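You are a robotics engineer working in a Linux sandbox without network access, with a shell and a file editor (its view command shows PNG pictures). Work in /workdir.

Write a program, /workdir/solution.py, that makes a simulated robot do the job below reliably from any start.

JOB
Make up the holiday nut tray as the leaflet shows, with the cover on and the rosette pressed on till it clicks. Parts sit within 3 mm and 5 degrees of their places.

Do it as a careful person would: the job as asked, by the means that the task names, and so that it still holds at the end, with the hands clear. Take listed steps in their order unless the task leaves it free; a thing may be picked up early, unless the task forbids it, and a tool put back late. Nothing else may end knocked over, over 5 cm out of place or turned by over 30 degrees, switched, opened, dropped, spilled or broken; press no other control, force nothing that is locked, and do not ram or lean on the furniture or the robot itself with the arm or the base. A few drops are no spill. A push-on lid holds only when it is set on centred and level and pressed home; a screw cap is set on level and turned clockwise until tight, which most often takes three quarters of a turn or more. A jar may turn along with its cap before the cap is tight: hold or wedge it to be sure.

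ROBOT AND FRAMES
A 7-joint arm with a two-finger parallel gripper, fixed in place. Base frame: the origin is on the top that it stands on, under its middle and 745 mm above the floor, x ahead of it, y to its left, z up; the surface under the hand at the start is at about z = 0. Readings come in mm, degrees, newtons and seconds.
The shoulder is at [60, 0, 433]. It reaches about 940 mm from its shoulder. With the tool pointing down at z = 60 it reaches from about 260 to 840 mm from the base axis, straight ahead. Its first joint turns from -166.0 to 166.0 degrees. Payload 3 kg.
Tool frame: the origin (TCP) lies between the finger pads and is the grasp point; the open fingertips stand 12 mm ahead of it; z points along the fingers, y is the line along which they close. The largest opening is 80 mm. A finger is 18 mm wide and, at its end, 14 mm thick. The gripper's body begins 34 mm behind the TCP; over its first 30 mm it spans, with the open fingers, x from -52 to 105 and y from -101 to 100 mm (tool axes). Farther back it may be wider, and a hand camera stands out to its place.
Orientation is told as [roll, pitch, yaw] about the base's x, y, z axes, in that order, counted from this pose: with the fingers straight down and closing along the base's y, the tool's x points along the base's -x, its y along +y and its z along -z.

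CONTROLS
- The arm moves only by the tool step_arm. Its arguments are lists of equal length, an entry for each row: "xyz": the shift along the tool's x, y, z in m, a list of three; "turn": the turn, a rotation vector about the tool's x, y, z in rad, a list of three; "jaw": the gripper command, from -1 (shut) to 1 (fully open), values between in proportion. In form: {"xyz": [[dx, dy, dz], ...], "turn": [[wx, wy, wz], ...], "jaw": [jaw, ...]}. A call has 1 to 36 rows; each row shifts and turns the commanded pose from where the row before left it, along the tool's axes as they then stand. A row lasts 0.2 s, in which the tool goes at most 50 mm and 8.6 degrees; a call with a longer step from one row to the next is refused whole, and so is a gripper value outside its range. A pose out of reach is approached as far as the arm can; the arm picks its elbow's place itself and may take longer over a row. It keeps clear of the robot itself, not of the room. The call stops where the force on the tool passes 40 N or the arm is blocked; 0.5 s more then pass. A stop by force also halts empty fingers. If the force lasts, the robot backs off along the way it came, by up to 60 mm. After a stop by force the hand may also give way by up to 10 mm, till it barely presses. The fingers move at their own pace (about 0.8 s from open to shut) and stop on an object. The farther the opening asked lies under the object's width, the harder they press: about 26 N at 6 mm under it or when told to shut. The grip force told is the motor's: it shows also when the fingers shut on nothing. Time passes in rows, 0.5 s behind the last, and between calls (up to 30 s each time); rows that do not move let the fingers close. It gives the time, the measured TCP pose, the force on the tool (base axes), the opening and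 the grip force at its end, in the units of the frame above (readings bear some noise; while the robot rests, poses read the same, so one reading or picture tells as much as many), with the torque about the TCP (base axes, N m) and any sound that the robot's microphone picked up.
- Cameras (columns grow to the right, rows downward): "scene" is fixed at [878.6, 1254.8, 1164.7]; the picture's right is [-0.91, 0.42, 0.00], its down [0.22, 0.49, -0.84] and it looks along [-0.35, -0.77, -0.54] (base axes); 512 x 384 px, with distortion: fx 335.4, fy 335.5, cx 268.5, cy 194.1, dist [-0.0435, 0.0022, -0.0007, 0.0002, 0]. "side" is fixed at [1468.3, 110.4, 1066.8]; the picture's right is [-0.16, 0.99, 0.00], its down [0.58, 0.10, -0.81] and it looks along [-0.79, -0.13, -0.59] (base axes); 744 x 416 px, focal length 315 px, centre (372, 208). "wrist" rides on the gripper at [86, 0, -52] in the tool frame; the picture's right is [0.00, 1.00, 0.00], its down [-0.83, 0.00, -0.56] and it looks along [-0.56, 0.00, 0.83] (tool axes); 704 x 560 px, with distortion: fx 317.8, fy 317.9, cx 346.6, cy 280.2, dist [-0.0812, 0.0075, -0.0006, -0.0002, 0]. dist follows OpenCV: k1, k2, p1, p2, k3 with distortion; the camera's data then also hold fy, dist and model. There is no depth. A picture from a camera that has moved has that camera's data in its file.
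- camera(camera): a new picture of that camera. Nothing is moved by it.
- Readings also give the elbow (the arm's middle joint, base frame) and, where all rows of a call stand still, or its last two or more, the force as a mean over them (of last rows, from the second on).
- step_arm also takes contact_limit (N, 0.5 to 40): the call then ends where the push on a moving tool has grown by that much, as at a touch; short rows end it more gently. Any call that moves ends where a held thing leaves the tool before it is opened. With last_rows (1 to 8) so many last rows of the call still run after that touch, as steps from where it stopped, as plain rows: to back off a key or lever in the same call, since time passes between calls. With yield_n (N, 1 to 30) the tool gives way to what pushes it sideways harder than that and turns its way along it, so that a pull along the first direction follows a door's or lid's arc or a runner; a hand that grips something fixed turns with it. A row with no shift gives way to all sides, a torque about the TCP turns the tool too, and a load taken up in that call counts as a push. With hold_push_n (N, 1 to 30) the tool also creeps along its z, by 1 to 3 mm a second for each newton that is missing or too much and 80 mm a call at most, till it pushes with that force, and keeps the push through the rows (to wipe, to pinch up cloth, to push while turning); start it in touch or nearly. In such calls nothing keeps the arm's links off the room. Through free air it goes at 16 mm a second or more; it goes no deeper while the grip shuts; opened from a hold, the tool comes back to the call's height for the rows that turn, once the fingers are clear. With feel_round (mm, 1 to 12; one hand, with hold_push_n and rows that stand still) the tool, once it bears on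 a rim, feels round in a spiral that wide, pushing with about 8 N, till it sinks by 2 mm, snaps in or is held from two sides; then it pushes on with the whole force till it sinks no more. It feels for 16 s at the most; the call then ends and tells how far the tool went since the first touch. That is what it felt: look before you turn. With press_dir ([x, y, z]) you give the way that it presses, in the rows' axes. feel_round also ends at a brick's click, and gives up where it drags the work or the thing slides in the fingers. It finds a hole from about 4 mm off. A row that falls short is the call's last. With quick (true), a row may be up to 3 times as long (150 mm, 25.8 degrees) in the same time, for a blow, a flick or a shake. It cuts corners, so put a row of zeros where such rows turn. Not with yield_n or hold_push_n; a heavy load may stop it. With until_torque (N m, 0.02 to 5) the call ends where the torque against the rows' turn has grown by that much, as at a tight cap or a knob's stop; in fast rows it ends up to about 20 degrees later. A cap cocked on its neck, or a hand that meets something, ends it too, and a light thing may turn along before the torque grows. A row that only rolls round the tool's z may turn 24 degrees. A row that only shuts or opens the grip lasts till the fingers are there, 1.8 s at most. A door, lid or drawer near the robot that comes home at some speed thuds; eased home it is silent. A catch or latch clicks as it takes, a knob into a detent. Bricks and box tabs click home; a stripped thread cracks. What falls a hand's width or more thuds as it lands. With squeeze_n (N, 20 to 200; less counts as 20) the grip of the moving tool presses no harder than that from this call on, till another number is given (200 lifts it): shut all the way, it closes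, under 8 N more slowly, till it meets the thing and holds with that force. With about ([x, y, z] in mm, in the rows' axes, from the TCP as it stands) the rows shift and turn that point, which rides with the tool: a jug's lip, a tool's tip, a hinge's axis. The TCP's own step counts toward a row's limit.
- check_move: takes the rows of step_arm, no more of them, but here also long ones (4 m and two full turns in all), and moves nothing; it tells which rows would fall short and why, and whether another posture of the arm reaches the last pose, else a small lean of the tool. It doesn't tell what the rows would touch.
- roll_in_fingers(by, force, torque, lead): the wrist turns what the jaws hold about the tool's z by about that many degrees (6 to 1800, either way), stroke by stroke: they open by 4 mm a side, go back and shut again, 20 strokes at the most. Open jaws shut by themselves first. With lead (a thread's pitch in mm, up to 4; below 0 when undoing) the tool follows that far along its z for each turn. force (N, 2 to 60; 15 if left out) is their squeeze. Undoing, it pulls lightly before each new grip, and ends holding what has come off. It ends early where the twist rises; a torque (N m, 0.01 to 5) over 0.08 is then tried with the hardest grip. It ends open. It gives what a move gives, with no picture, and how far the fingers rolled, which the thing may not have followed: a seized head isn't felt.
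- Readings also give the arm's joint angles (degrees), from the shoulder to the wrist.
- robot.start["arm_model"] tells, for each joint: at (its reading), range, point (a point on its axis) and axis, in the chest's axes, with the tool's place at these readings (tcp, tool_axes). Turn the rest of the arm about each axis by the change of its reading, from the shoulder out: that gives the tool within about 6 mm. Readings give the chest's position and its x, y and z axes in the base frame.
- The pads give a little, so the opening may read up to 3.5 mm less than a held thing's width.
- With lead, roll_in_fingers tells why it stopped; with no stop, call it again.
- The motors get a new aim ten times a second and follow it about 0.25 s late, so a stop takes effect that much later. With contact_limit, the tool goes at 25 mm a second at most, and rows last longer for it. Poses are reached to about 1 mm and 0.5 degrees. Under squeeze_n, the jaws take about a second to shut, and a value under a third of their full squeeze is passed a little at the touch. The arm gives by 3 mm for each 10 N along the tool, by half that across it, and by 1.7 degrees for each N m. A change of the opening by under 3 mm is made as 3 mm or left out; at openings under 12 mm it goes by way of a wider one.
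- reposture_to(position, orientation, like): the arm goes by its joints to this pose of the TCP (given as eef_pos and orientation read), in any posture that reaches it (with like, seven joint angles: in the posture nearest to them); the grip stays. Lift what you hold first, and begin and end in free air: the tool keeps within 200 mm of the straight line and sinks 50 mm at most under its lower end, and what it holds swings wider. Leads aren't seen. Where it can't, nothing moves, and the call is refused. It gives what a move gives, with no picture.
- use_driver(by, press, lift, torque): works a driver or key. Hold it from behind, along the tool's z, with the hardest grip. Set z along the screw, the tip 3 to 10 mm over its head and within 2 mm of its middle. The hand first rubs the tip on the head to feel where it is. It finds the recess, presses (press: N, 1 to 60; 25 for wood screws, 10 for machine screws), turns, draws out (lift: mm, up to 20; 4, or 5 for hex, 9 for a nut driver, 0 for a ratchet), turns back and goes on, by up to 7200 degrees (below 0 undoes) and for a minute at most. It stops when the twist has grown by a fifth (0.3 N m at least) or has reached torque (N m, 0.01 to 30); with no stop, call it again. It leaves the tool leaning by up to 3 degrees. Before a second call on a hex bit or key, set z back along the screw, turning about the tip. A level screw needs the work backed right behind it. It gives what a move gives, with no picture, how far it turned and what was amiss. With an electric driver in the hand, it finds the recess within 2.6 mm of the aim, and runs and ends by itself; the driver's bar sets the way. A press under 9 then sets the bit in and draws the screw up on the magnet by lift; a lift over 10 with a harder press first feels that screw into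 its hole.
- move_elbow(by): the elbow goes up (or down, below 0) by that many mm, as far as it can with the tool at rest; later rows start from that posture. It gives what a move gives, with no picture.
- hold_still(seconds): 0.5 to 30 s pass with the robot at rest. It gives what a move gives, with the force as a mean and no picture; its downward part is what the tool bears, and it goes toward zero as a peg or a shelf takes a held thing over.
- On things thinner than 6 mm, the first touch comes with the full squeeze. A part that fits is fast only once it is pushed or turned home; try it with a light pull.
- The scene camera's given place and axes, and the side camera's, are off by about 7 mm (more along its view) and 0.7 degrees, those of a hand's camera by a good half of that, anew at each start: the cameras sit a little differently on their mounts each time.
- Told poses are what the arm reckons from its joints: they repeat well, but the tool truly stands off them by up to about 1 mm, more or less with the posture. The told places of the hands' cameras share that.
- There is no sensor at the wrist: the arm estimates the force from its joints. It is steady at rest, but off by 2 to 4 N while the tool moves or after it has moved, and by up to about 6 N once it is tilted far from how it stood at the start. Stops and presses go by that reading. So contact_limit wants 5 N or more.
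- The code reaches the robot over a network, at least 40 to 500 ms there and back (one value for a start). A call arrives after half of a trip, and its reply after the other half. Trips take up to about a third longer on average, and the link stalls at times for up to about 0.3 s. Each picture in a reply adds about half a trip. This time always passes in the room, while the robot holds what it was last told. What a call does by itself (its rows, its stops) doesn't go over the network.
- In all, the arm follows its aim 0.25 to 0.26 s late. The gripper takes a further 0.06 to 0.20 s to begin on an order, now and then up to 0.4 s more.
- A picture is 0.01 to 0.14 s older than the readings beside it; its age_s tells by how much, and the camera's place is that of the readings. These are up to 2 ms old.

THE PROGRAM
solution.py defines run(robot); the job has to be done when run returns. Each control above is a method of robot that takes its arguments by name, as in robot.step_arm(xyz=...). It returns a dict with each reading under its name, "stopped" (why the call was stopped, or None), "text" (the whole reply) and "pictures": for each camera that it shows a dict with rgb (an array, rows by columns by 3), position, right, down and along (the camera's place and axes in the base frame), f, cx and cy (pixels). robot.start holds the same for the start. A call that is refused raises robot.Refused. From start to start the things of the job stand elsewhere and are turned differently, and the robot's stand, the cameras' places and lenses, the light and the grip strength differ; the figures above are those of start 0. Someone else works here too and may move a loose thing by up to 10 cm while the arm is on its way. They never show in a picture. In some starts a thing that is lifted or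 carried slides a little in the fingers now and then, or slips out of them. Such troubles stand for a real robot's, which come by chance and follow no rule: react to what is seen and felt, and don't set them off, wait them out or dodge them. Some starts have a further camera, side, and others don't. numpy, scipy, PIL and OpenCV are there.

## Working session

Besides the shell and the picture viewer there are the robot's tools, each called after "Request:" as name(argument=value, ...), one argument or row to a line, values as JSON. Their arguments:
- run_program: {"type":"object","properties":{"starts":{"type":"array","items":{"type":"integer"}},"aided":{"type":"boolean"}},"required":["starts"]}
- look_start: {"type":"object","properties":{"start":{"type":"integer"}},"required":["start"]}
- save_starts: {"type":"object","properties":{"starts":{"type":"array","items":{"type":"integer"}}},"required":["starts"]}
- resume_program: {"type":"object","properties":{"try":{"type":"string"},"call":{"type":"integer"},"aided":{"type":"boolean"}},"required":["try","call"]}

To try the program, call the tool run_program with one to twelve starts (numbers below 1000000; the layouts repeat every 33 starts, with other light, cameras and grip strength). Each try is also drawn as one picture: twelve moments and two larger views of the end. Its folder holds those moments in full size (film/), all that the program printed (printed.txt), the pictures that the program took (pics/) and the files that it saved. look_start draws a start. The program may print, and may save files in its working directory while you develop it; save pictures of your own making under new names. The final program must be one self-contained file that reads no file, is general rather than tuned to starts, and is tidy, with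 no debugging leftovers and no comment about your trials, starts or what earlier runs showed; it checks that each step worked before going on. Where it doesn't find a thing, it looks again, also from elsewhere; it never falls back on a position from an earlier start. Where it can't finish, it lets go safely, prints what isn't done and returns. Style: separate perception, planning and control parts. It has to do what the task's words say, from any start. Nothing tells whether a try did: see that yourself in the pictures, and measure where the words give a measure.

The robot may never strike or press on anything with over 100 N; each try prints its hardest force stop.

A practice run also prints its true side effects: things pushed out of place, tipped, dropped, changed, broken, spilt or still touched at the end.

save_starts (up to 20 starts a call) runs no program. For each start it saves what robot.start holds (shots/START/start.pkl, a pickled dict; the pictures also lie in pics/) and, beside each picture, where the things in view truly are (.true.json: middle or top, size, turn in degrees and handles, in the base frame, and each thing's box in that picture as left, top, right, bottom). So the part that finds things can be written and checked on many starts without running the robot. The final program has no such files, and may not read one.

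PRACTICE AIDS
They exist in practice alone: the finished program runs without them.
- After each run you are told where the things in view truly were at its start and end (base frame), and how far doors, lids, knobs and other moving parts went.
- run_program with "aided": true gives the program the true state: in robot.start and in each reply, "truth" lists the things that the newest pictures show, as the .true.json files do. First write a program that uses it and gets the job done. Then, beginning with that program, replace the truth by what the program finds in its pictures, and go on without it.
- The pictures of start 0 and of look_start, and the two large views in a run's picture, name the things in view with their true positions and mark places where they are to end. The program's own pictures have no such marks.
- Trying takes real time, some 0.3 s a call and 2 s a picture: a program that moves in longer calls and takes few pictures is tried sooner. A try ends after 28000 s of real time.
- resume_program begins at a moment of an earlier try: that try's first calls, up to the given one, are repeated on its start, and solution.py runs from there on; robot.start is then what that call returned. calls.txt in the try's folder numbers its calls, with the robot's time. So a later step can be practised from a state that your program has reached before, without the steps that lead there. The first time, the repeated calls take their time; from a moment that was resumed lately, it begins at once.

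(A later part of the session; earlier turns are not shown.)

View /workdir/pics/m_wrist0.png

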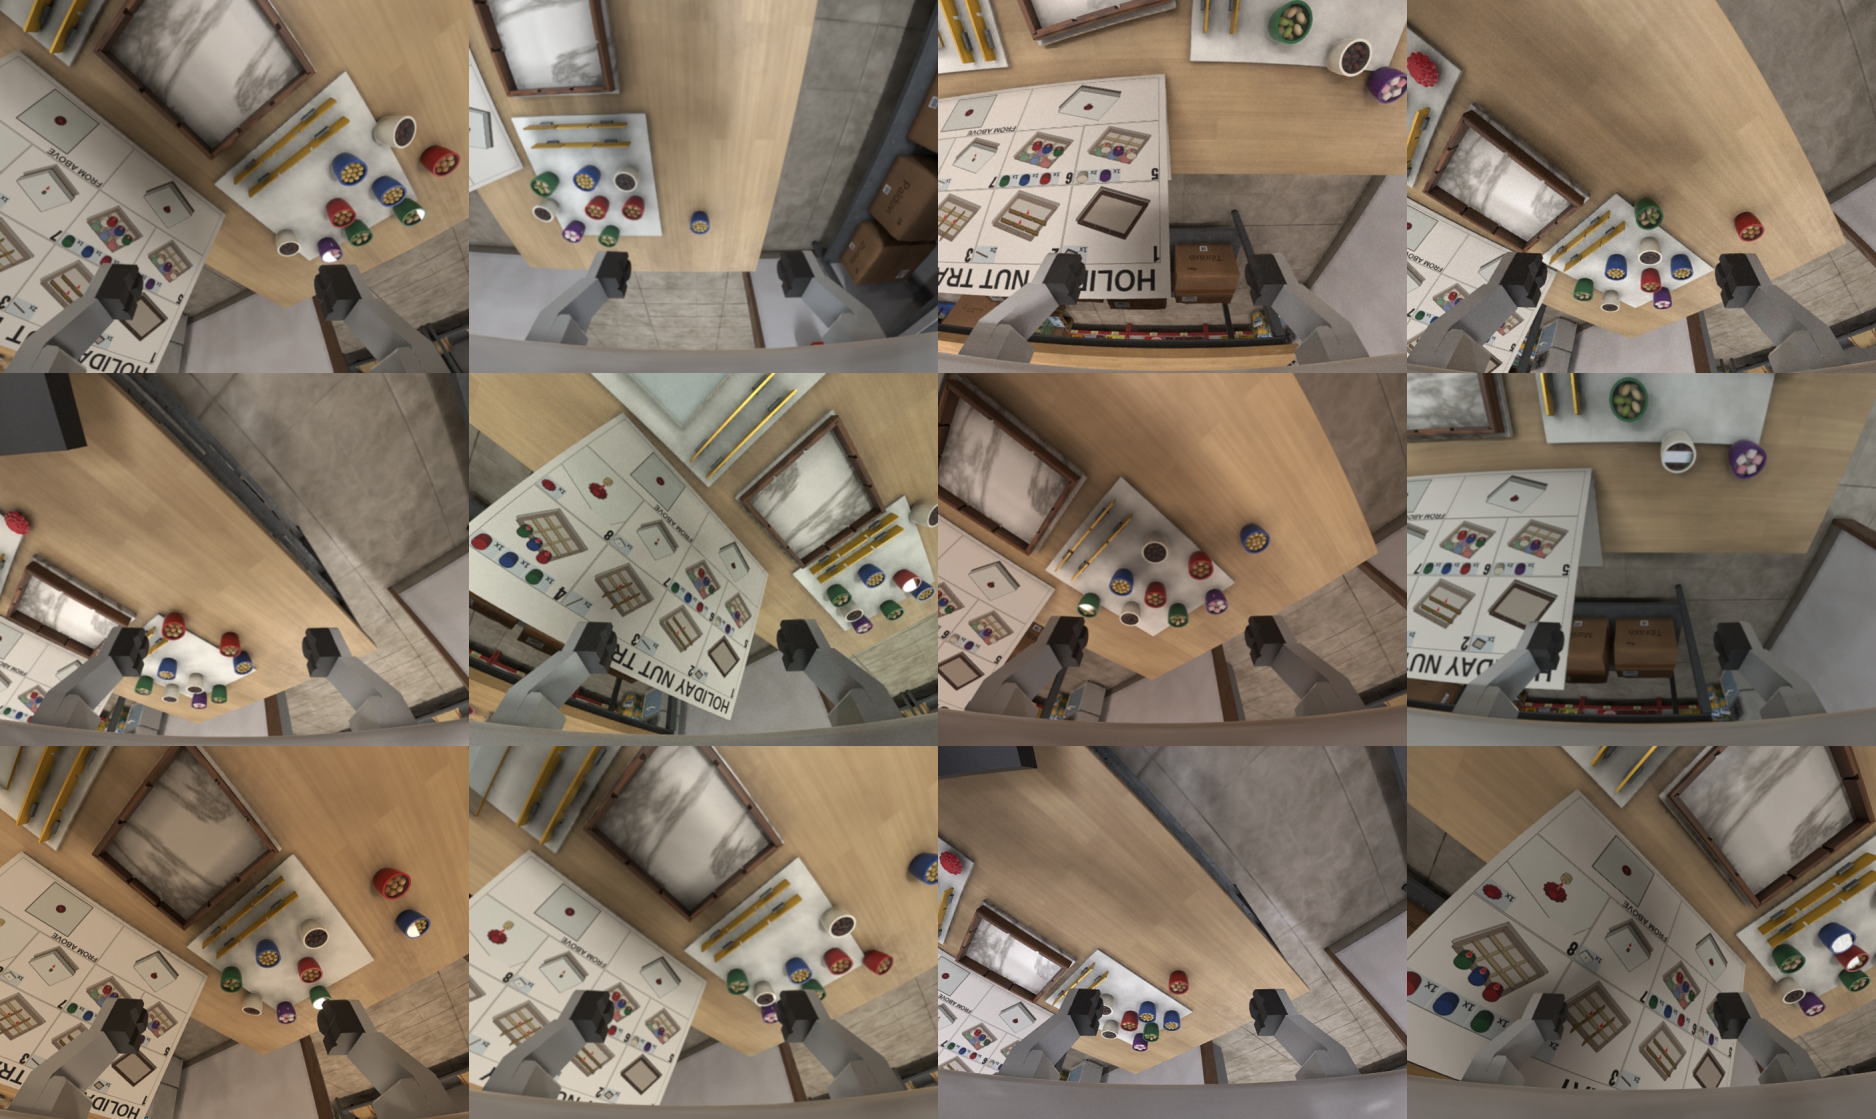

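View /workdir/pics/m_scene0.png

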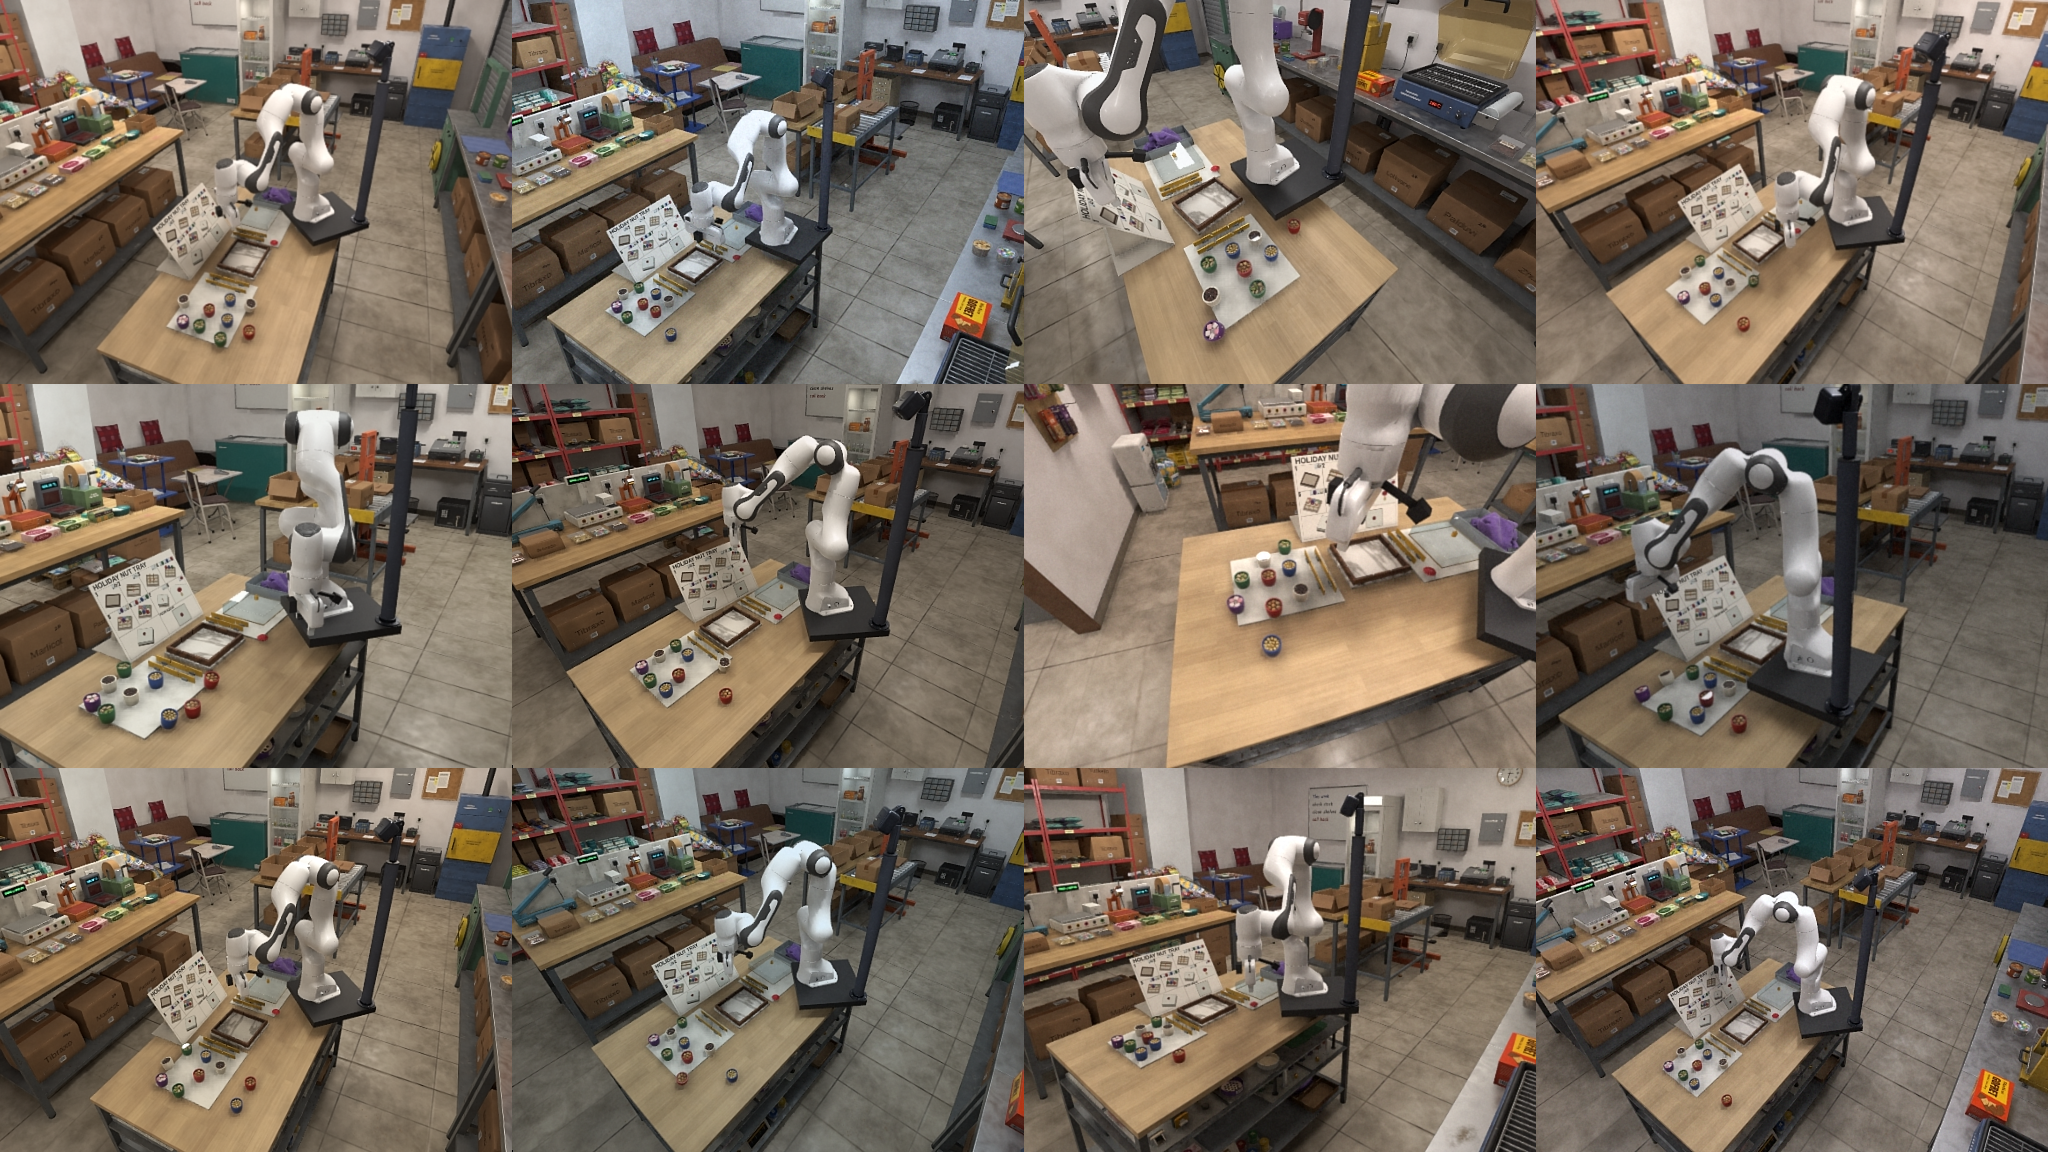

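```bash
cd /workdir; cat > lay.py <<'E'
import json,glob,pickle,numpy as np
def things(s):
    th={}
    for c in ['scene','side','wrist']:
        try: d=json.load(open(f'shots/{s}/pics/000_{c}.true.json'))
        except: continue
        for t in d['things']:
            th.setdefault((t['name'],tuple(t['centre'])),t)
    return list(th.values())
if __name__=='__main__':
  for s in range(33):
    th=things(s)
    d=pickle.load(open(f'shots/{s}/start.pkl','rb'))
    L=np.array([t['centre'][:2] for t in th if t['name']=='long divider']); S=np.array([t['centre'][:2] for t in th if t['name']=='short divider'])
    yaw=[t['yaw'] for t in th if t['name']=='long divider'][0]
    a=np.radians(yaw); v=np.array([np.cos(a),np.sin(a)]); u=np.array([v[1],-v[0]])
    o=L.mean(0)
    f=lambda p:[int(round((np.array(p[:2])-o)@u)),int(round((np.array(p[:2])-o)@v))]
    g=lambda n:[t for t in th if t['name']==n][0]
    tr,cv,ro=g('marble tray'),g('tray cover'),g('rosette')
    cups=[t for t in th if 'cup' in t['name']]
    C=np.array([c['centre'][:2] for c in cups]); D=np.linalg.norm(C[:,None]-C[None],axis=2)+1e3*np.eye(len(C))
    w=lambda x:int((x-yaw+180)%360-180)
    print(s,len(th),len(d['pictures']),'yaw',yaw,'base',f([0,0]),'S',f(S.mean(0)),'tray',f(tr['centre']),w(tr['yaw']),'r%d'%np.hypot(*tr['centre'][:2]),'cov',f(cv['centre']),w(cv['yaw']),cv['tilt'],'r%d'%np.hypot(*cv['centre'][:2]),'ros',f(ro['centre']),ro['tilt'],ro['foot_top_z'][0],'r%d'%np.hypot(*ro['centre'][:2]),'cups r %d..%d'%(np.hypot(*C.T).min(),np.hypot(*C.T).max()),'dmin %d'%D.min(),[int(c['tilt']) for c in cups if c['tilt']])
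E
python3 lay.py
```

```text
0 16 3 yaw -45.0 base [571, -266] S [351, 35] tray [179, -7] -92 r469 cov [526, 67] 178 0 r336 ros [332, -108] 0 8.0 r285 cups r 667..891 dmin 71 [20]
1 16 3 yaw -90.0 base [571, -266] S [352, 35] tray [184, 5] -90 r472 cov [521, 0] -90 0 r270 ros [350, -134] 0 8.0 r257 cups r 684..891 dmin 78 []
2 16 3 yaw 0.0 base [121, -316] S [352, 35] tray [178, -19] -168 r302 cov [521, 0] -90 0 r509 ros [364, -131] 0 8.0 r305 cups r 261..613 dmin 80 [15]
3 16 3 yaw -45.0 base [571, -316] S [352, 35] tray [178, -2] -92 r503 cov [521, 0] -90 0 r320 ros [353, -106] 0 8.0 r303 cups r 616..897 dmin 82 [14]
4 16 3 yaw -45.0 base [521, -315] S [352, 35] tray [176, 6] -90 r471 cov [521, 0] -90 0 r315 ros [329, -143] 0 0.0 r258 cups r 546..884 dmin 75 [15, 13]
5 16 3 yaw -45.0 base [521, -315] S [352, 35] tray [160, 13] 90 r488 cov [521, 0] -90 0 r315 ros [355, -115] 0 8.0 r260 cups r 569..868 dmin 73 [15]
6 16 3 yaw -45.0 base [521, -315] S [352, 35] tray [183, 8] -88 r468 cov [521, 0] -90 0 r315 ros [352, -105] 0 8.0 r269 cups r 652..838 dmin 76 []
7 16 3 yaw 0.0 base [121, -316] S [352, 35] tray [183, 9] -2 r330 cov [521, 0] -90 0 r509 ros [352, -106] 0 8.0 r312 cups r 312..602 dmin 76 [15, 20]
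8 16 3 yaw -45.0 base [521, -315] S [352, 35] tray [161, -20] -3 r466 cov [521, 0] -90 0 r315 ros [345, -131] 0 8.0 r255 cups r 641..895 dmin 91 [18]
9 16 3 yaw -45.0 base [571, -266] S [351, 35] tray [185, -32] -92 r450 cov [528, 52] -4 0 r320 ros [346, -132] 0 8.0 r261 cups r 691..899 dmin 75 [17]
10 16 3 yaw -45.0 base [521, -315] S [352, 35] tray [163, 28] -90 r496 cov [521, 0] -90 0 r315 ros [344, -112] 0 8.0 r269 cups r 670..876 dmin 66 []
11 16 3 yaw -45.0 base [521, -316] S [352, 35] tray [183, -10] -90 r455 cov [521, 0] -90 0 r315 ros [352, -106] 0 8.0 r269 cups r 634..886 dmin 80 []
12 16 3 yaw -45.0 base [521, -315] S [352, 35] tray [164, 8] -90 r481 cov [521, 0] -90 0 r315 ros [352, -105] 0 8.0 r269 cups r 639..855 dmin 70 []
13 16 3 yaw -45.0 base [521, -315] S [352, 35] tray [176, 6] -90 r471 cov [521, 0] -90 0 r315 ros [352, -105] 0 8.0 r269 cups r 652..886 dmin 74 []
14 16 3 yaw -45.0 base [221, -316] S [351, 35] tray [186, -20] -91 r298 cov [521, 0] -90 0 r436 ros [359, -127] 0 8.0 r233 cups r 382..656 dmin 74 []
15 16 3 yaw -45.0 base [521, -316] S [352, 35] tray [182, -39] -88 r437 cov [521, 0] -90 0 r315 ros [352, -106] 0 8.0 r269 cups r 639..896 dmin 71 []
16 16 3 yaw -45.0 base [521, -316] S [352, 35] tray [167, 16] -89 r485 cov [521, 0] -90 0 r315 ros [330, -119] 0 8.0 r274 cups r 652..907 dmin 79 []
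17 16 3 yaw -45.0 base [521, -315] S [352, 35] tray [175, -42] -11 r440 cov [521, 0] -90 0 r315 ros [342, -147] 29 -9.0 r246 cups r 621..894 dmin 75 [22]
18 16 3 yaw -45.0 base [521, -315] S [352, 35] tray [168, -37] -92 r449 cov [521, 0] -90 0 r315 ros [345, -124] 0 8.0 r260 cups r 652..910 dmin 74 []Traceback (most recent call last):
  File "/workdir/lay.py", line 20, in <module>
    tr,cv,ro=g('marble tray'),g('tray cover'),g('rosette')
                                              ~^^^^^^^^^^^
  File "/workdir/lay.py", line 19, in <lambda>
    g=lambda n:[t for t in th if t['name']==n][0]
               ~~~~~~~~~~~~~~~~~~~~~~~~~~~~~~~^^^
IndexError: list index out of range
```

Request:
look_start(
  start=2,
)

```text
time: 0.0
eef_pos: [520.9, 52.5, 310.6]
orientation: [0.0, 0.0, 0.0]
contact_force: [0.0, 0.0, 0.0]
ft_torque: [0.0, 0.0, 0.0]
finger_gap: 80.0
finger_force: 0.1
joint angles: [4.4, -3.8, 2.1, 142.8, 0.2, 40.9, 6.4]
elbow: [121.0, 8.1, 753.9]
chest position: [-0.1, -0.1, 433.0]
chest axes: [[1.0, -0.0002, 0.0], [0.0002, 1.0, 0.0], [0.0, 0.0, 1.0]]
pictures: runs/003_start2/pics/000_scene.png, runs/003_start2/pics/000_wrist.png, runs/003_start2/pics/000_side.png
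```

```bash
cd /workdir; sed -i "s/g=lambda n:\[t for t in th if t\['name'\]==n\]\[0\]/g=lambda n:([t for t in th if t['name']==n]+[dict(centre=[0,0,0],yaw=0,tilt=-1,foot_top_z=[0,0])])[0]/" lay.py; python3 lay.py | tail -14
```

```text
19 16 3 yaw -45.0 base [221, -316] S [351, 35] tray [165, -14] -89 r307 cov [521, 0] -90 0 r436 ros [221, -316] -1 0 r0 cups r 361..636 dmin 67 []
20 16 3 yaw -45.0 base [521, -315] S [352, 35] tray [175, -25] 83 r451 cov [521, 0] -90 0 r315 ros [352, -105] 0 8.0 r269 cups r 626..881 dmin 70 [22]
21 16 3 yaw -45.0 base [521, -315] S [352, 35] tray [171, -32] -91 r450 cov [521, 0] -90 0 r315 ros [352, -105] 0 8.0 r269 cups r 638..868 dmin 63 []
22 16 3 yaw -45.0 base [521, -316] S [352, 35] tray [176, -37] -12 r443 cov [521, 0] -90 0 r315 ros [352, -106] 0 8.0 r269 cups r 626..878 dmin 78 [15]
23 16 3 yaw -45.0 base [521, -315] S [352, 35] tray [176, 6] -90 r471 cov [521, 0] -90 0 r315 ros [352, -105] 0 8.0 r269 cups r 617..885 dmin 79 [15]
24 16 3 yaw -45.0 base [571, -266] S [352, 35] tray [180, 5] -88 r475 cov [521, 0] -90 0 r270 ros [361, -146] 35 -11.0 r241 cups r 722..892 dmin 72 [14]
25 16 3 yaw 0.0 base [221, -316] S [352, 35] tray [180, -30] -94 r288 cov [522, 61] 177 0 r482 ros [352, -106] 0 8.0 r247 cups r 347..677 dmin 70 [14, 17]
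26 16 3 yaw -45.0 base [521, -315] S [352, 35] tray [175, 9] -92 r474 cov [521, 0] -90 0 r315 ros [369, -104] 0 8.0 r260 cups r 665..889 dmin 71 [15]
27 16 3 yaw -45.0 base [521, -315] S [352, 35] tray [175, -47] -91 r438 cov [521, 0] -90 0 r315 ros [352, -105] 0 8.0 r269 cups r 648..894 dmin 68 []
28 16 3 yaw -45.0 base [521, -315] S [352, 35] tray [180, -25] -92 r448 cov [521, 0] -90 0 r315 ros [344, -130] 0 8.0 r256 cups r 632..907 dmin 68 [15]
29 16 3 yaw -45.0 base [521, -316] S [352, 35] tray [169, -14] -177 r463 cov [521, 0] -90 0 r315 ros [352, -106] 0 8.0 r269 cups r 574..908 dmin 91 [15, 15, 21]
30 16 3 yaw -45.0 base [571, -266] S [351, 35] tray [177, 8] -89 r479 cov [521, 0] -90 0 r270 ros [339, -115] 0 8.0 r275 cups r 685..892 dmin 74 [12]
31 16 3 yaw -90.0 base [521, -316] S [352, 35] tray [182, -14] -93 r454 cov [521, 0] -90 0 r316 ros [364, -123] 0 8.0 r248 cups r 643..891 dmin 70 []
32 16 3 yaw -90.0 base [571, -266] S [352, 35] tray [184, 24] -90 r483 cov [521, 0] -90 0 r270 ros [359, -122] 0 8.0 r256 cups r 711..891 dmin 75 []
```

View /workdir/runs/003_start2/pics/000_scene.png

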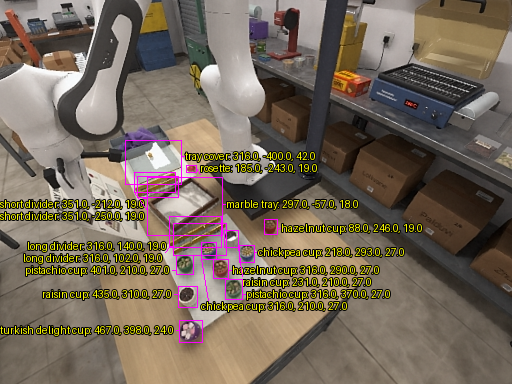

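```bash
mkdir -p /workdir/dev; cd /workdir; cat > dev/lib0.py <<'E'
import numpy as np, cv2, pickle
from scipy.spatial.transform import Rotation as Rot
R0=np.diag([-1.,1,-1])
def rpy2R(o): return Rot.from_euler('xyz',o,degrees=True).as_matrix()@R0
def R2rpy(R): return Rot.from_matrix(R@R0).as_euler('xyz',degrees=True)
def toolR(yaw,pitch=0,roll=0): return rpy2R([roll,pitch,yaw])
CAM=np.array([86,0,-52.]); ALONG=np.array([-.5605,0,.8281])
class Arm:
    def __init__(s,robot):
        s.r=robot; s.last=robot.start; s.p=np.array(s.last['eef_pos']); s.R=rpy2R(s.last['orientation']); s.jaw=1.0; s.n=0
    def meas(s): return np.array(s.last['eef_pos']),rpy2R(s.last['orientation'])
    def move(s,p,R=None,jaw=None,step=40,astep=8,hold=0,**kw):
        p=np.array(p,float); R=s.R if R is None else R
        if jaw is not None: s.jaw=jaw
        rv=Rot.from_matrix(s.R.T@R).as_rotvec()
        n=max(1,int(np.ceil(np.linalg.norm(p-s.p)/step)),int(np.ceil(np.degrees(np.linalg.norm(rv))/astep)))
        xyz=[];turn=[];Rc=s.R
        for i in range(n):
            xyz.append((Rc.T@(p-s.p)/n/1000).tolist()); turn.append((rv/n).tolist()); Rc=Rc@Rot.from_rotvec(rv/n).as_matrix()
        xyz+=[[0,0,0]]*hold; turn+=[[0,0,0]]*hold
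        for i in range(0,len(xyz),36):
            s.last=s.r.step_arm(xyz=xyz[i:i+36],turn=turn[i:i+36],jaw=[s.jaw]*len(xyz[i:i+36]),**kw)
            if s.last['stopped']: break
        if s.last['stopped']: s.p,s.R=s.meas()
        else: s.p,s.R=p,R
        print('move',np.round(p,1),np.round(R2rpy(R),1),'->',s.last['eef_pos'],s.last['orientation'],s.last['contact_force'],s.last['finger_gap'],s.last['stopped'],s.last['joint angles'],list(s.last.get('pictures',{})),s.last['time'])
        return s.last
    def look(s,target,dist,yaw,pitch=0):
        R=toolR(yaw,pitch)
        p=np.array(target,float)-dist*(R@ALONG)-R@CAM
        s.move(p,R,hold=1)
        return s.shot()
    def shot(s,c='wrist'):
        r=s.r.camera(camera=c); return r['pictures'][c]
E
cat dev/lib0.py > solution.py; cat >> solution.py <<'E'
def run(robot):
    a=Arm(robot)
    v=np.array([.7071,-.7071,0]); u=np.array([-.7071,-.7071,0]); o=np.array([591.5,215.5,0])
    B=lambda x,y,z: o+u*x+v*y+[0,0,z]
    r=a.move(B(176,-60,300),toolR(-45),hold=1); print(r['text']); print({k:type(x) for k,x in r.items()})
    r=robot.camera(camera='wrist'); print(r['text']); print(list(r))
    a.move(B(176,40,260),toolR(-45,-25),hold=1); a.shot()
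    a.move(B(100,90,200),toolR(-45,-25),hold=1); a.shot()
    a.move(B(260,90,200),toolR(-45,-25),hold=1); a.shot()
    a.move(B(260,60,110),toolR(-45,-25),hold=1); a.shot()
    a.move(B(100,60,110),toolR(-45,-25),hold=1); a.shot()
    a.move(B(176,-60,200),toolR(-45),hold=1)
    a.look(B(179,-7,10),220,-45,0)
    a.look(B(179,-7,10),220,-45,30)
    a.look(B(179,-7,10),220,45,0)
    a.look(B(80,-7,20),170,45,0)
    a.look(B(0,0,20),180,45,0)
    a.look(B(-150,0,20),250,45,0)
    a.look(B(-70,0,20),170,45,0)
    a.move(B(176,-40,200),toolR(-45),hold=1)
    a.look(B(352,35,20),200,-90,0)
    a.look(B(332,-108,20),200,-45,34)
    a.look(B(526,67,40),260,-45,0)
    a.look(B(526,67,60),170,-45,0)
    a.look(B(526,67,60),170,-45,34)
E
```

```text
(no output)
```

Request:
run_program(
  starts=[0],
  aided=true,
)

```text
start 0: the program ran to its end; ended at 53 s after 38 calls; force stops 0; side effects: none; picture: runs/004_start0/film.png
truly, at the start (base frame, mm): marble tray middle [460.0, 94.0, 18.0], turned -137.0 degrees; long divider middle [605.0, 229.0, 19.0], turned -45.0 degrees; short divider middle [381.0, -44.0, 19.0], turned -45.0 degrees; long divider middle [578.0, 202.0, 19.0], turned -45.0 degrees; short divider middle [354.0, -71.0, 19.0], turned -45.0 degrees; hazelnut cup middle [711.0, 335.0, 27.0], turned -135.0 degrees; chickpea cup middle [660.0, 413.0, 27.0], turned 52.0 degrees; pistachio cup middle [712.0, 482.0, 27.0], turned -148.0 degrees; raisin cup middle [550.0, 378.0, 25.0], turned -52.0 degrees; turkish delight cup middle [822.0, 345.0, 27.0], turned -90.0 degrees; raisin cup middle [795.0, 246.0, 27.0], turned 144.0 degrees; pistachio cup middle [768.0, 392.0, 27.0], turned -135.0 degrees; chickpea cup middle [615.0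, 321.0, 27.0], turned -171.0 degrees; hazelnut cup middle [601.0, 493.0, 19.0], turned 143.0 degrees; tray cover middle [267.0, -204.0, 42.0], turned 133.0 degrees; rosette middle [280.0, 57.0, 19.0], turned -135.0 degrees
truly, at the end (base frame, mm): marble tray middle [460.0, 94.0, 18.0], turned -137.0 degrees; long divider middle [605.0, 229.0, 19.0], turned -45.0 degrees; short divider middle [381.0, -44.0, 19.0], turned -45.0 degrees; long divider middle [578.0, 202.0, 19.0], turned -45.0 degrees; short divider middle [354.0, -71.0, 19.0], turned -45.0 degrees; hazelnut cup middle [711.0, 335.0, 27.0], turned -135.0 degrees; chickpea cup middle [660.0, 413.0, 27.0], turned 52.0 degrees; pistachio cup middle [712.0, 482.0, 27.0], turned -148.0 degrees; raisin cup middle [550.0, 378.0, 25.0], turned -52.0 degrees; turkish delight cup middle [822.0, 345.0, 27.0], turned -90.0 degrees; raisin cup middle [795.0, 246.0, 27.0], turned 144.0 degrees; pistachio cup middle [768.0, 392.0, 27.0], turned -135.0 degrees; chickpea cup middle [615.0, 321.0, 27.0], turned -171.0 degrees; hazelnut cup middle [601.0, 493.0, 19.0], turned 143.0 degrees; tray cover middle [267.0, -204.0, 42.0], turned 133.0 degrees; rosette middle [280.0, 57.0, 19.0], turned -135.0 degrees
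109.5] [] 12.1
move [563.2 102.4 110. ] [ -0. -25. -45.] -> [563.2, 101.9, 110.5] [0.1, -25.0, -45.0] [0.1, 0.9, -0.2] 79.9 None [51.6, 38.9, -37.1, 136.0, -30.8, 1.5, 98.8] [] 14.5
move [424.6 133.5 200. ] [  0.   0. -45.] -> [424.5, 133.0, 199.6] [-0.2, -0.2, -44.7] [-0.1, -0.4, -1.8] 79.9 None [23.8, 3.1, -3.7, 158.2, -0.2, 18.8, 65.0] [] 17.0
move [433.6 120.3 140.2] [  0.   0. -45.] -> [433.5, 119.7, 139.6] [0.2, 0.1, -44.8] [0.2, 1.2, -2.0] 79.9 None [20.8, 16.0, -2.0, 155.6, 4.7, 8.3, 59.0] [] 18.4
move [483.2  70.7 141.4] [  0.  30. -45.] -> [482.7, 70.3, 141.3] [-0.1, 29.8, -45.0] [0.5, 0.5, -0.9] 79.9 None [-10.2, 24.6, 12.8, 134.8, 23.4, 44.5, 27.3] [] 20.7
move [433.6  67.5 140.2] [ 0.  0. 45.] -> [433.8, 67.1, 139.9] [-0.2, 0.1, 45.1] [1.5, -0.3, -0.8] 79.9 None [-3.4, 15.3, 9.1, 157.3, -19.1, 8.0, -20.8] [] 24.7
move [523.4 157.3 108.8] [ 0.  0. 45.] -> [523.3, 157.0, 108.5] [-0.2, 0.2, 45.0] [1.7, 1.0, -1.0] 79.9 None [6.9, 30.0, 8.9, 135.8, -18.1, 15.3, -12.9] [] 27.0
move [581.  205.  117.1] [ 0.  0. 45.] -> [581.4, 205.0, 116.4] [-0.2, 0.1, 45.0] [-0.5, -0.2, -1.9] 79.9 None [9.3, 35.5, 10.7, 122.1, -16.1, 23.8, -12.2] [] 28.9
move [659.3 283.3 175. ] [ 0.  0. 45.] -> [659.4, 283.1, 174.9] [-0.2, 0.2, 45.0] [-0.9, 0.5, -1.3] 79.9 None [13.4, 40.7, 13.0, 100.0, -13.3, 40.9, -11.5] [] 31.3
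move [634.4 258.4 108.8] [ 0.  0. 45.] -> [634.9, 257.9, 108.9] [-0.2, 0.1, 45.0] [0.8, -0.1, -0.7] 79.9 None [13.1, 44.2, 11.0, 105.9, -15.3, 31.3, -10.8] [] 33.3
move [438.8 119.3 200. ] [  0.   0. -45.] -> [438.7, 119.2, 199.5] [0.3, -0.2, -45.1] [1.1, 0.4, -1.2] 79.9 None [22.9, 4.1, -5.2, 156.9, 1.1, 18.6, 61.8] [] 37.2
move [367.3 -32.  133.6] [  0.   0. -90.] -> [367.2, -32.1, 132.9] [0.2, 0.0, -90.1] [0.6, -1.0, -1.6] 79.9 None [-1.7, 12.1, 2.0, 168.6, 22.6, -1.0, 67.7] [] 39.5
move [310.   27.5 128.8] [  0.  34. -45.] -> [310.6, 27.1, 128.4] [0.0, 33.7, -45.2] [0.1, 1.0, -0.1] 79.9 None [-39.4, 15.4, 32.6, 162.4, 23.0, 33.6, 17.1] [] 42.5
move [ 224.7 -161.6  203.3] [  0.   0. -45.] -> [252.9, -101.4, 178.7] [-0.2, 11.0, -45.0] [1.4, -0.9, -0.8] 79.9 None [91.5, 75.1, -83.4, 173.5, 88.1, 83.3, -35.5] [] 48.0
move [ 260.4 -197.2  148.8] [  0.   0. -45.] -> [279.9, -129.8, 115.9] [-0.1, 10.9, -45.0] [2.1, 0.1, -1.7] 79.9 None [75.1, 76.8, -68.9, 163.4, 99.0, 79.4, -41.6] [] 49.9
move [ 296.6 -233.5  138.8] [  0.  34. -45.] -> [314.2, -164.3, 96.7] [-0.2, 44.8, -45.2] [-0.7, 0.7, 0.5] 79.9 None [42.4, 81.7, -67.4, 132.4, 68.7, 101.1, -41.8] [] 52.5
```

```bash
cd /workdir; cat runs/004_start0/printed.txt | head -60; ls runs/004_start0 runs/004_start0/pics; head -20 runs/004_start0/calls.txt
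```

```text
move [424.6 133.5 300. ] [  0.   0. -45.] -> [424.0, 133.4, 299.5] [-0.2, 0.0, -45.2] [1.3, -0.5, -0.5] 79.9 None [14.9, -14.7, 5.5, 156.8, 2.1, 38.0, 63.8] [] 2.2
time: 2.2
eef_pos: [424.0, 133.4, 299.5]
orientation: [-0.2, 0.0, -45.2]
contact_force: [1.3, -0.5, -0.5]
ft_torque: [0.28, 0.02, -0.03]
finger_gap: 79.9
finger_force: 0.1
joint angles: [14.9, -14.7, 5.5, 156.8, 2.1, 38.0, 63.8]
elbow: [56.9, 7.1, 760.1]
joints allow a turn about the tool's z of: [60.0, -320.0]
chest position: [0.0, -0.0, 432.9]
chest axes: [[1.0, 0.0, 0.0], [0.0, 1.0, 0.0], [0.0, 0.0, 1.0]]
{'stopped': <class 'NoneType'>, 'text': <class 'str'>, 'time': <class 'float'>, 'eef_pos': <class 'list'>, 'orientation': <class 'list'>, 'contact_force': <class 'list'>, 'ft_torque': <class 'list'>, 'finger_gap': <class 'float'>, 'finger_force': <class 'float'>, 'joint angles': <class 'list'>, 'elbow': <class 'list'>, "joints allow a turn about the tool's z of": <class 'list'>, 'chest position': <class 'list'>, 'chest axes': <class 'list'>, 'truth': <class 'list'>, 'pictures': <class 'dict'>}
taken
['stopped', 'text', 'taken', 'truth', 'pictures']
move [495.3  62.8 260. ] [ -0. -25. -45.] -> [495.6, 62.7, 259.7] [0.1, -25.0, -45.1] [-2.3, -0.4, -1.8] 79.9 None [-4.1, -1.9, 12.7, 152.7, -56.1, 23.6, 104.8] [] 4.5
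move [584.4  81.2 200. ] [ -0. -25. -45.] -> [584.1, 80.8, 199.8] [0.1, -25.0, -45.0] [-1.1, -1.1, -1.8] 79.9 None [-2.3, 19.4, 11.1, 133.6, -65.5, 25.7, 112.6] [] 6.6
move [471.3 -32.  200. ] [ -0. -25. -45.] -> [470.6, -32.3, 200.0] [0.1, -25.0, -45.0] [0.6, -0.8, -1.4] 79.9 None [58.6, 16.5, -67.5, 153.7, -79.4, 0.4, 119.0] [] 9.9
move [450.1 -10.8 110. ] [ -0. -25. -45.] -> [449.8, -11.8, 109.7] [0.1, -25.0, -45.0] [-0.3, -0.8, -1.4] 79.9 None [63.8, 49.9, -59.4, 155.9, -45.1, -26.7, 109.5] [] 12.1
move [563.2 102.4 110. ] [ -0. -25. -45.] -> [563.2, 101.9, 110.5] [0.1, -25.0, -45.0] [0.1, 0.9, -0.2] 79.9 None [51.6, 38.9, -37.1, 136.0, -30.8, 1.5, 98.8] [] 14.5
move [424.6 133.5 200. ] [  0.   0. -45.] -> [424.5, 133.0, 199.6] [-0.2, -0.2, -44.7] [-0.1, -0.4, -1.8] 79.9 None [23.8, 3.1, -3.7, 158.2, -0.2, 18.8, 65.0] [] 17.0
move [433.6 120.3 140.2] [  0.   0. -45.] -> [433.5, 119.7, 139.6] [0.2, 0.1, -44.8] [0.2, 1.2, -2.0] 79.9 None [20.8, 16.0, -2.0, 155.6, 4.7, 8.3, 59.0] [] 18.4
move [483.2  70.7 141.4] [  0.  30. -45.] -> [482.7, 70.3, 141.3] [-0.1, 29.8, -45.0] [0.5, 0.5, -0.9] 79.9 None [-10.2, 24.6, 12.8, 134.8, 23.4, 44.5, 27.3] [] 20.7
move [433.6  67.5 140.2] [ 0.  0. 45.] -> [433.8, 67.1, 139.9] [-0.2, 0.1, 45.1] [1.5, -0.3, -0.8] 79.9 None [-3.4, 15.3, 9.1, 157.3, -19.1, 8.0, -20.8] [] 24.7
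move [523.4 157.3 108.8] [ 0.  0. 45.] -> [523.3, 157.0, 108.5] [-0.2, 0.2, 45.0] [1.7, 1.0, -1.0] 79.9 None [6.9, 30.0, 8.9, 135.8, -18.1, 15.3, -12.9] [] 27.0
move [581.  205.  117.1] [ 0.  0. 45.] -> [581.4, 205.0, 116.4] [-0.2, 0.1, 45.0] [-0.5, -0.2, -1.9] 79.9 None [9.3, 35.5, 10.7, 122.1, -16.1, 23.8, -12.2] [] 28.9
move [659.3 283.3 175. ] [ 0.  0. 45.] -> [659.4, 283.1, 174.9] [-0.2, 0.2, 45.0] [-0.9, 0.5, -1.3] 79.9 None [13.4, 40.7, 13.0, 100.0, -13.3, 40.9, -11.5] [] 31.3
move [634.4 258.4 108.8] [ 0.  0. 45.] -> [634.9, 257.9, 108.9] [-0.2, 0.1, 45.0] [0.8, -0.1, -0.7] 79.9 None [13.1, 44.2, 11.0, 105.9, -15.3, 31.3, -10.8] [] 33.3
move [438.8 119.3 200. ] [  0.   0. -45.] -> [438.7, 119.2, 199.5] [0.3, -0.2, -45.1] [1.1, 0.4, -1.2] 79.9 None [22.9, 4.1, -5.2, 156.9, 1.1, 18.6, 61.8] [] 37.2
move [367.3 -32.  133.6] [  0.   0. -90.] -> [367.2, -32.1, 132.9] [0.2, 0.0, -90.1] [0.6, -1.0, -1.6] 79.9 None [-1.7, 12.1, 2.0, 168.6, 22.6, -1.0, 67.7] [] 39.5
move [310.   27.5 128.8] [  0.  34. -45.] -> [310.6, 27.1, 128.4] [0.0, 33.7, -45.2] [0.1, 1.0, -0.1] 79.9 None [-39.4, 15.4, 32.6, 162.4, 23.0, 33.6, 17.1] [] 42.5
move [ 224.7 -161.6  203.3] [  0.   0. -45.] -> [252.9, -101.4, 178.7] [-0.2, 11.0, -45.0] [1.4, -0.9, -0.8] 79.9 None [91.5, 75.1, -83.4, 173.5, 88.1, 83.3, -35.5] [] 48.0
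move [ 260.4 -197.2  148.8] [  0.   0. -45.] -> [279.9, -129.8, 115.9] [-0.1, 10.9, -45.0] [2.1, 0.1, -1.7] 79.9 None [75.1, 76.8, -68.9, 163.4, 99.0, 79.4, -41.6] [] 49.9
move [ 296.6 -233.5  138.8] [  0.  34. -45.] -> [314.2, -164.3, 96.7] [-0.2, 44.8, -45.2] [-0.7, 0.7, 0.5] 79.9 None [42.4, 81.7, -67.4, 132.4, 68.7, 101.1, -41.8] [] 52.5
runs/004_start0:
calls.txt
film
film.png
pics
printed.txt
solution.py

runs/004_start0/pics:
000_scene.json
000_scene.png
000_side.json
000_side.png
000_wrist.json
000_wrist.png
002_wrist.json
002_wrist.png
004_wrist.json
004_wrist.png
007_wrist.json
007_wrist.png
009_wrist.json
009_wrist.png
012_wrist.json
012_wrist.png
014_wrist.json
014_wrist.png
018_wrist.json
018_wrist.png
020_wrist.json
020_wrist.png
023_wrist.json
023_wrist.png
025_wrist.json
025_wrist.png
027_wrist.json
027_wrist.png
030_wrist.json
030_wrist.png
032_wrist.json
032_wrist.png
036_wrist.json
036_wrist.png
039_wrist.json
039_wrist.png
042_wrist.json
042_wrist.png
044_wrist.json
044_wrist.png
046_wrist.json
046_wrist.png
1 2.2 s step_arm
2 2.5 s camera
3 4.5 s step_arm
4 4.8 s camera
5 6.6 s step_arm
6 7.0 s camera
7 9.9 s step_arm
8 10.3 s camera
9 12.1 s step_arm
10 12.5 s camera
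11 14.5 s step_arm
12 14.8 s camera
13 17.0 s step_arm
14 18.4 s step_arm
15 18.7 s camera
16 20.7 s step_arm
17 21.1 s camera
18 24.7 s step_arm
19 25.1 s camera
20 27.0 s step_arm
```

View /workdir/runs/004_start0/pics/004_wrist.png

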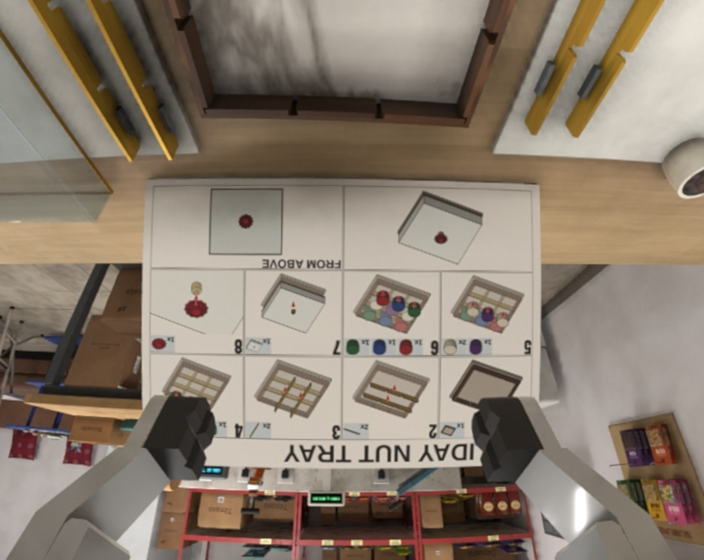

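```bash
cd /workdir; cat > dev/mont.py <<'E'
import sys,cv2,numpy as np
out=sys.argv[1]; cols=int(sys.argv[2]); sc=float(sys.argv[3]); rot=int(sys.argv[4])
ims=[]
for f in sys.argv[5:]:
    im=cv2.imread(f)
    if rot: im=im[::-1,::-1].copy()
    im=cv2.resize(im,None,fx=sc,fy=sc,interpolation=cv2.INTER_CUBIC if sc>1 else cv2.INTER_AREA)
    cv2.putText(im,f.split('/')[-1][:-4],(4,14),0,0.5,(255,255,0),1)
    ims.append(im)
h=max(i.shape[0] for i in ims); w=max(i.shape[1] for i in ims)
ims=[cv2.copyMakeBorder(i,0,h-i.shape[0],0,w-i.shape[1],0) for i in ims]
while len(ims)%cols: ims.append(ims[0]*0)
cv2.imwrite(out,np.vstack([np.hstack(ims[i:i+cols]) for i in range(0,len(ims),cols)]))
E
P=runs/004_start0/pics; python3 dev/mont.py pics/a.png 2 1.3 1 $P/007_wrist.png $P/009_wrist.png $P/014_wrist.png $P/012_wrist.png
```

```text
(no output)
```

View /workdir/pics/a.png

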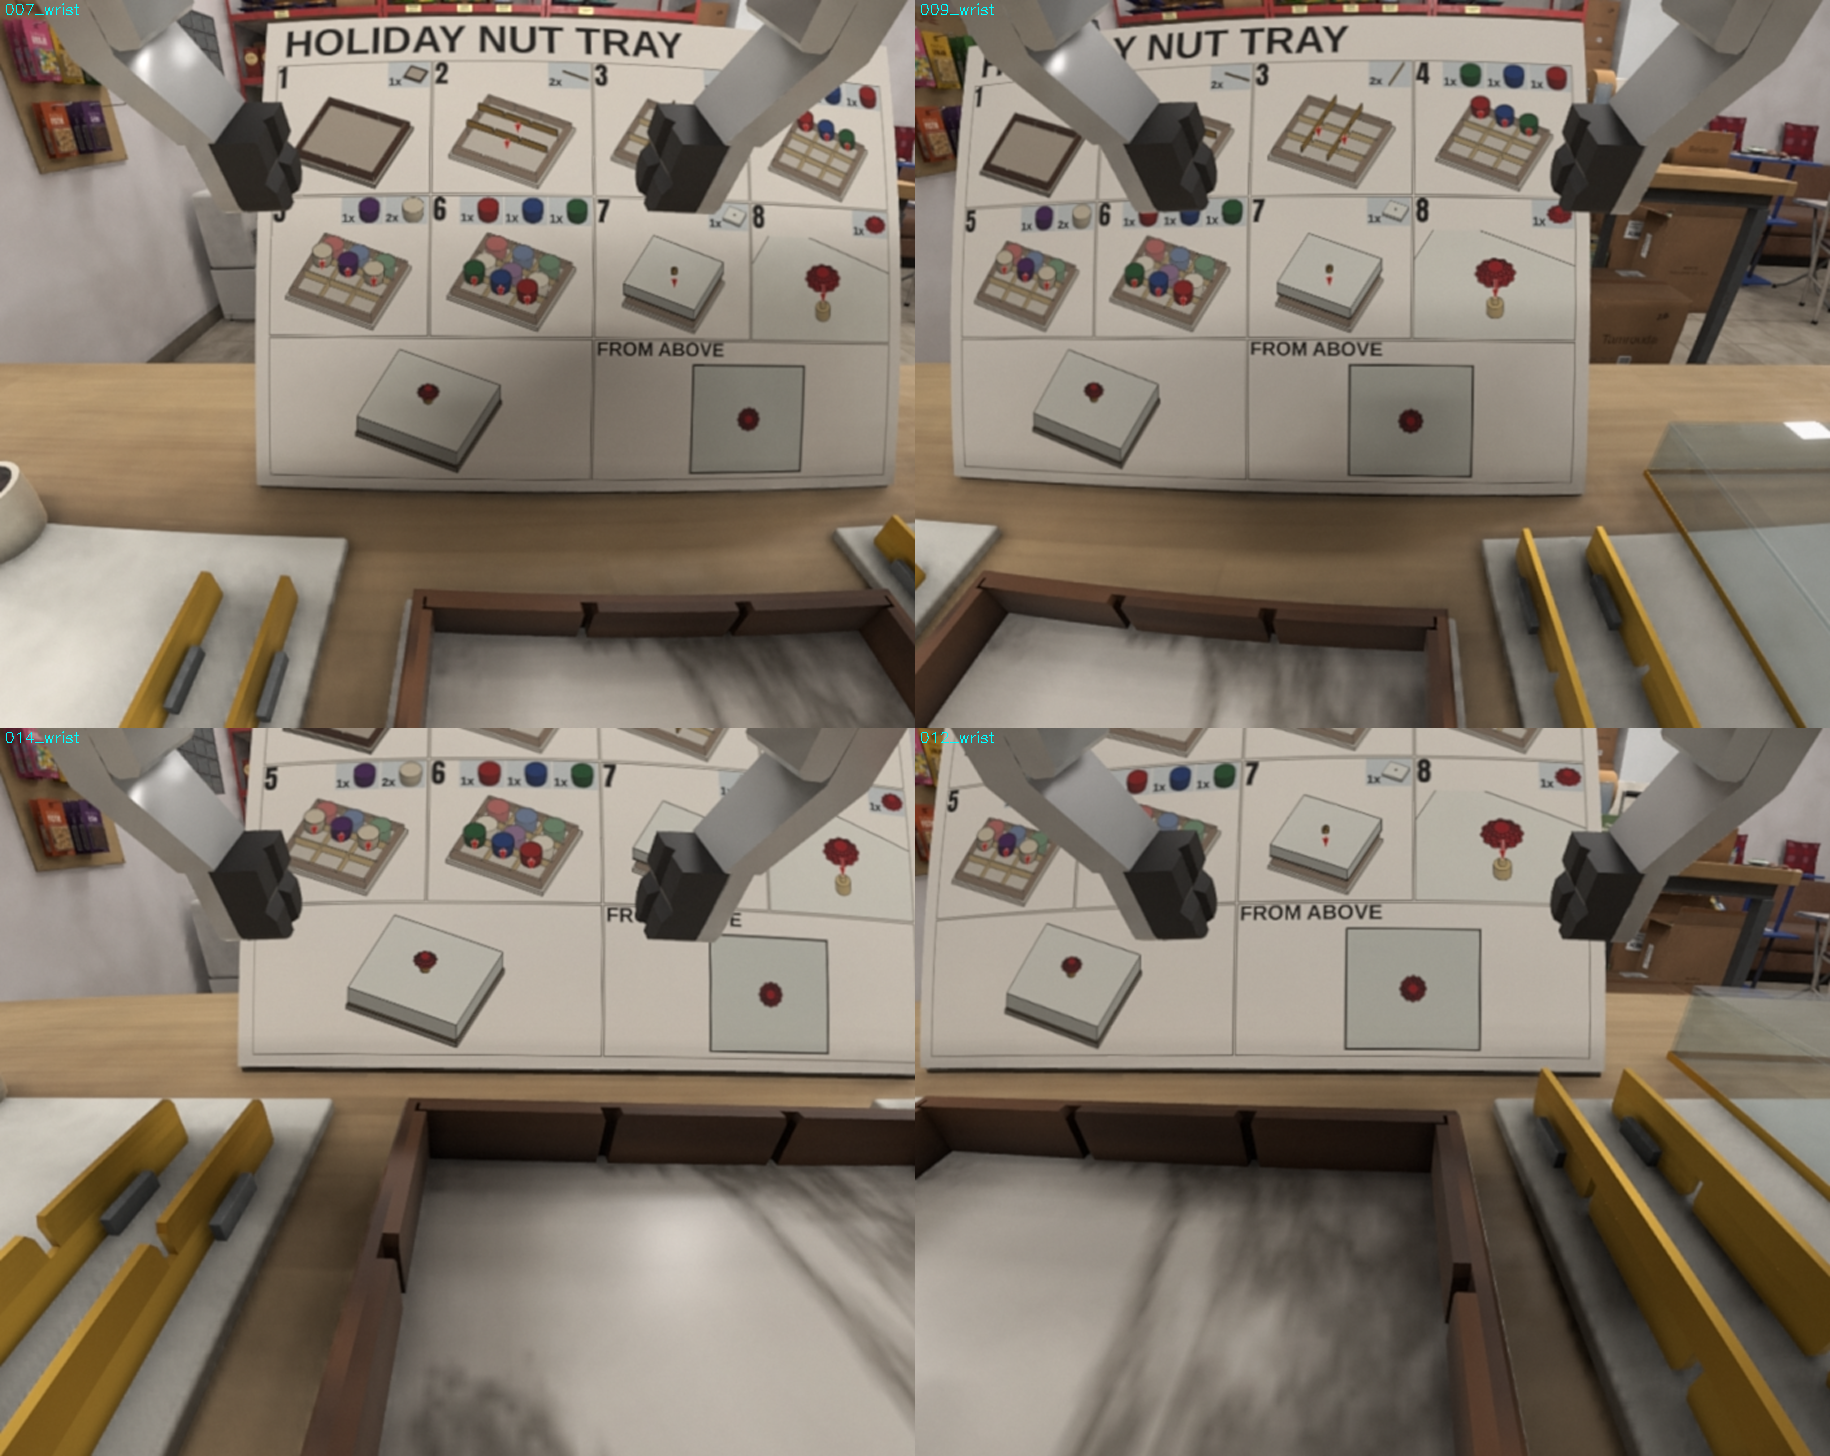

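```bash
cd /workdir; P=runs/004_start0/pics; python3 dev/mont.py pics/a.png 2 1.3 1 $P/018_wrist.png $P/020_wrist.png $P/023_wrist.png $P/025_wrist.png;  python3 dev/mont.py pics/b.png 2 1.3 1 $P/027_wrist.png $P/030_wrist.png $P/032_wrist.png $P/036_wrist.png; python3 dev/mont.py pics/c.png 2 1.3 1 $P/039_wrist.png $P/042_wrist.png $P/044_wrist.png $P/046_wrist.png
```

```text
(no output)
```

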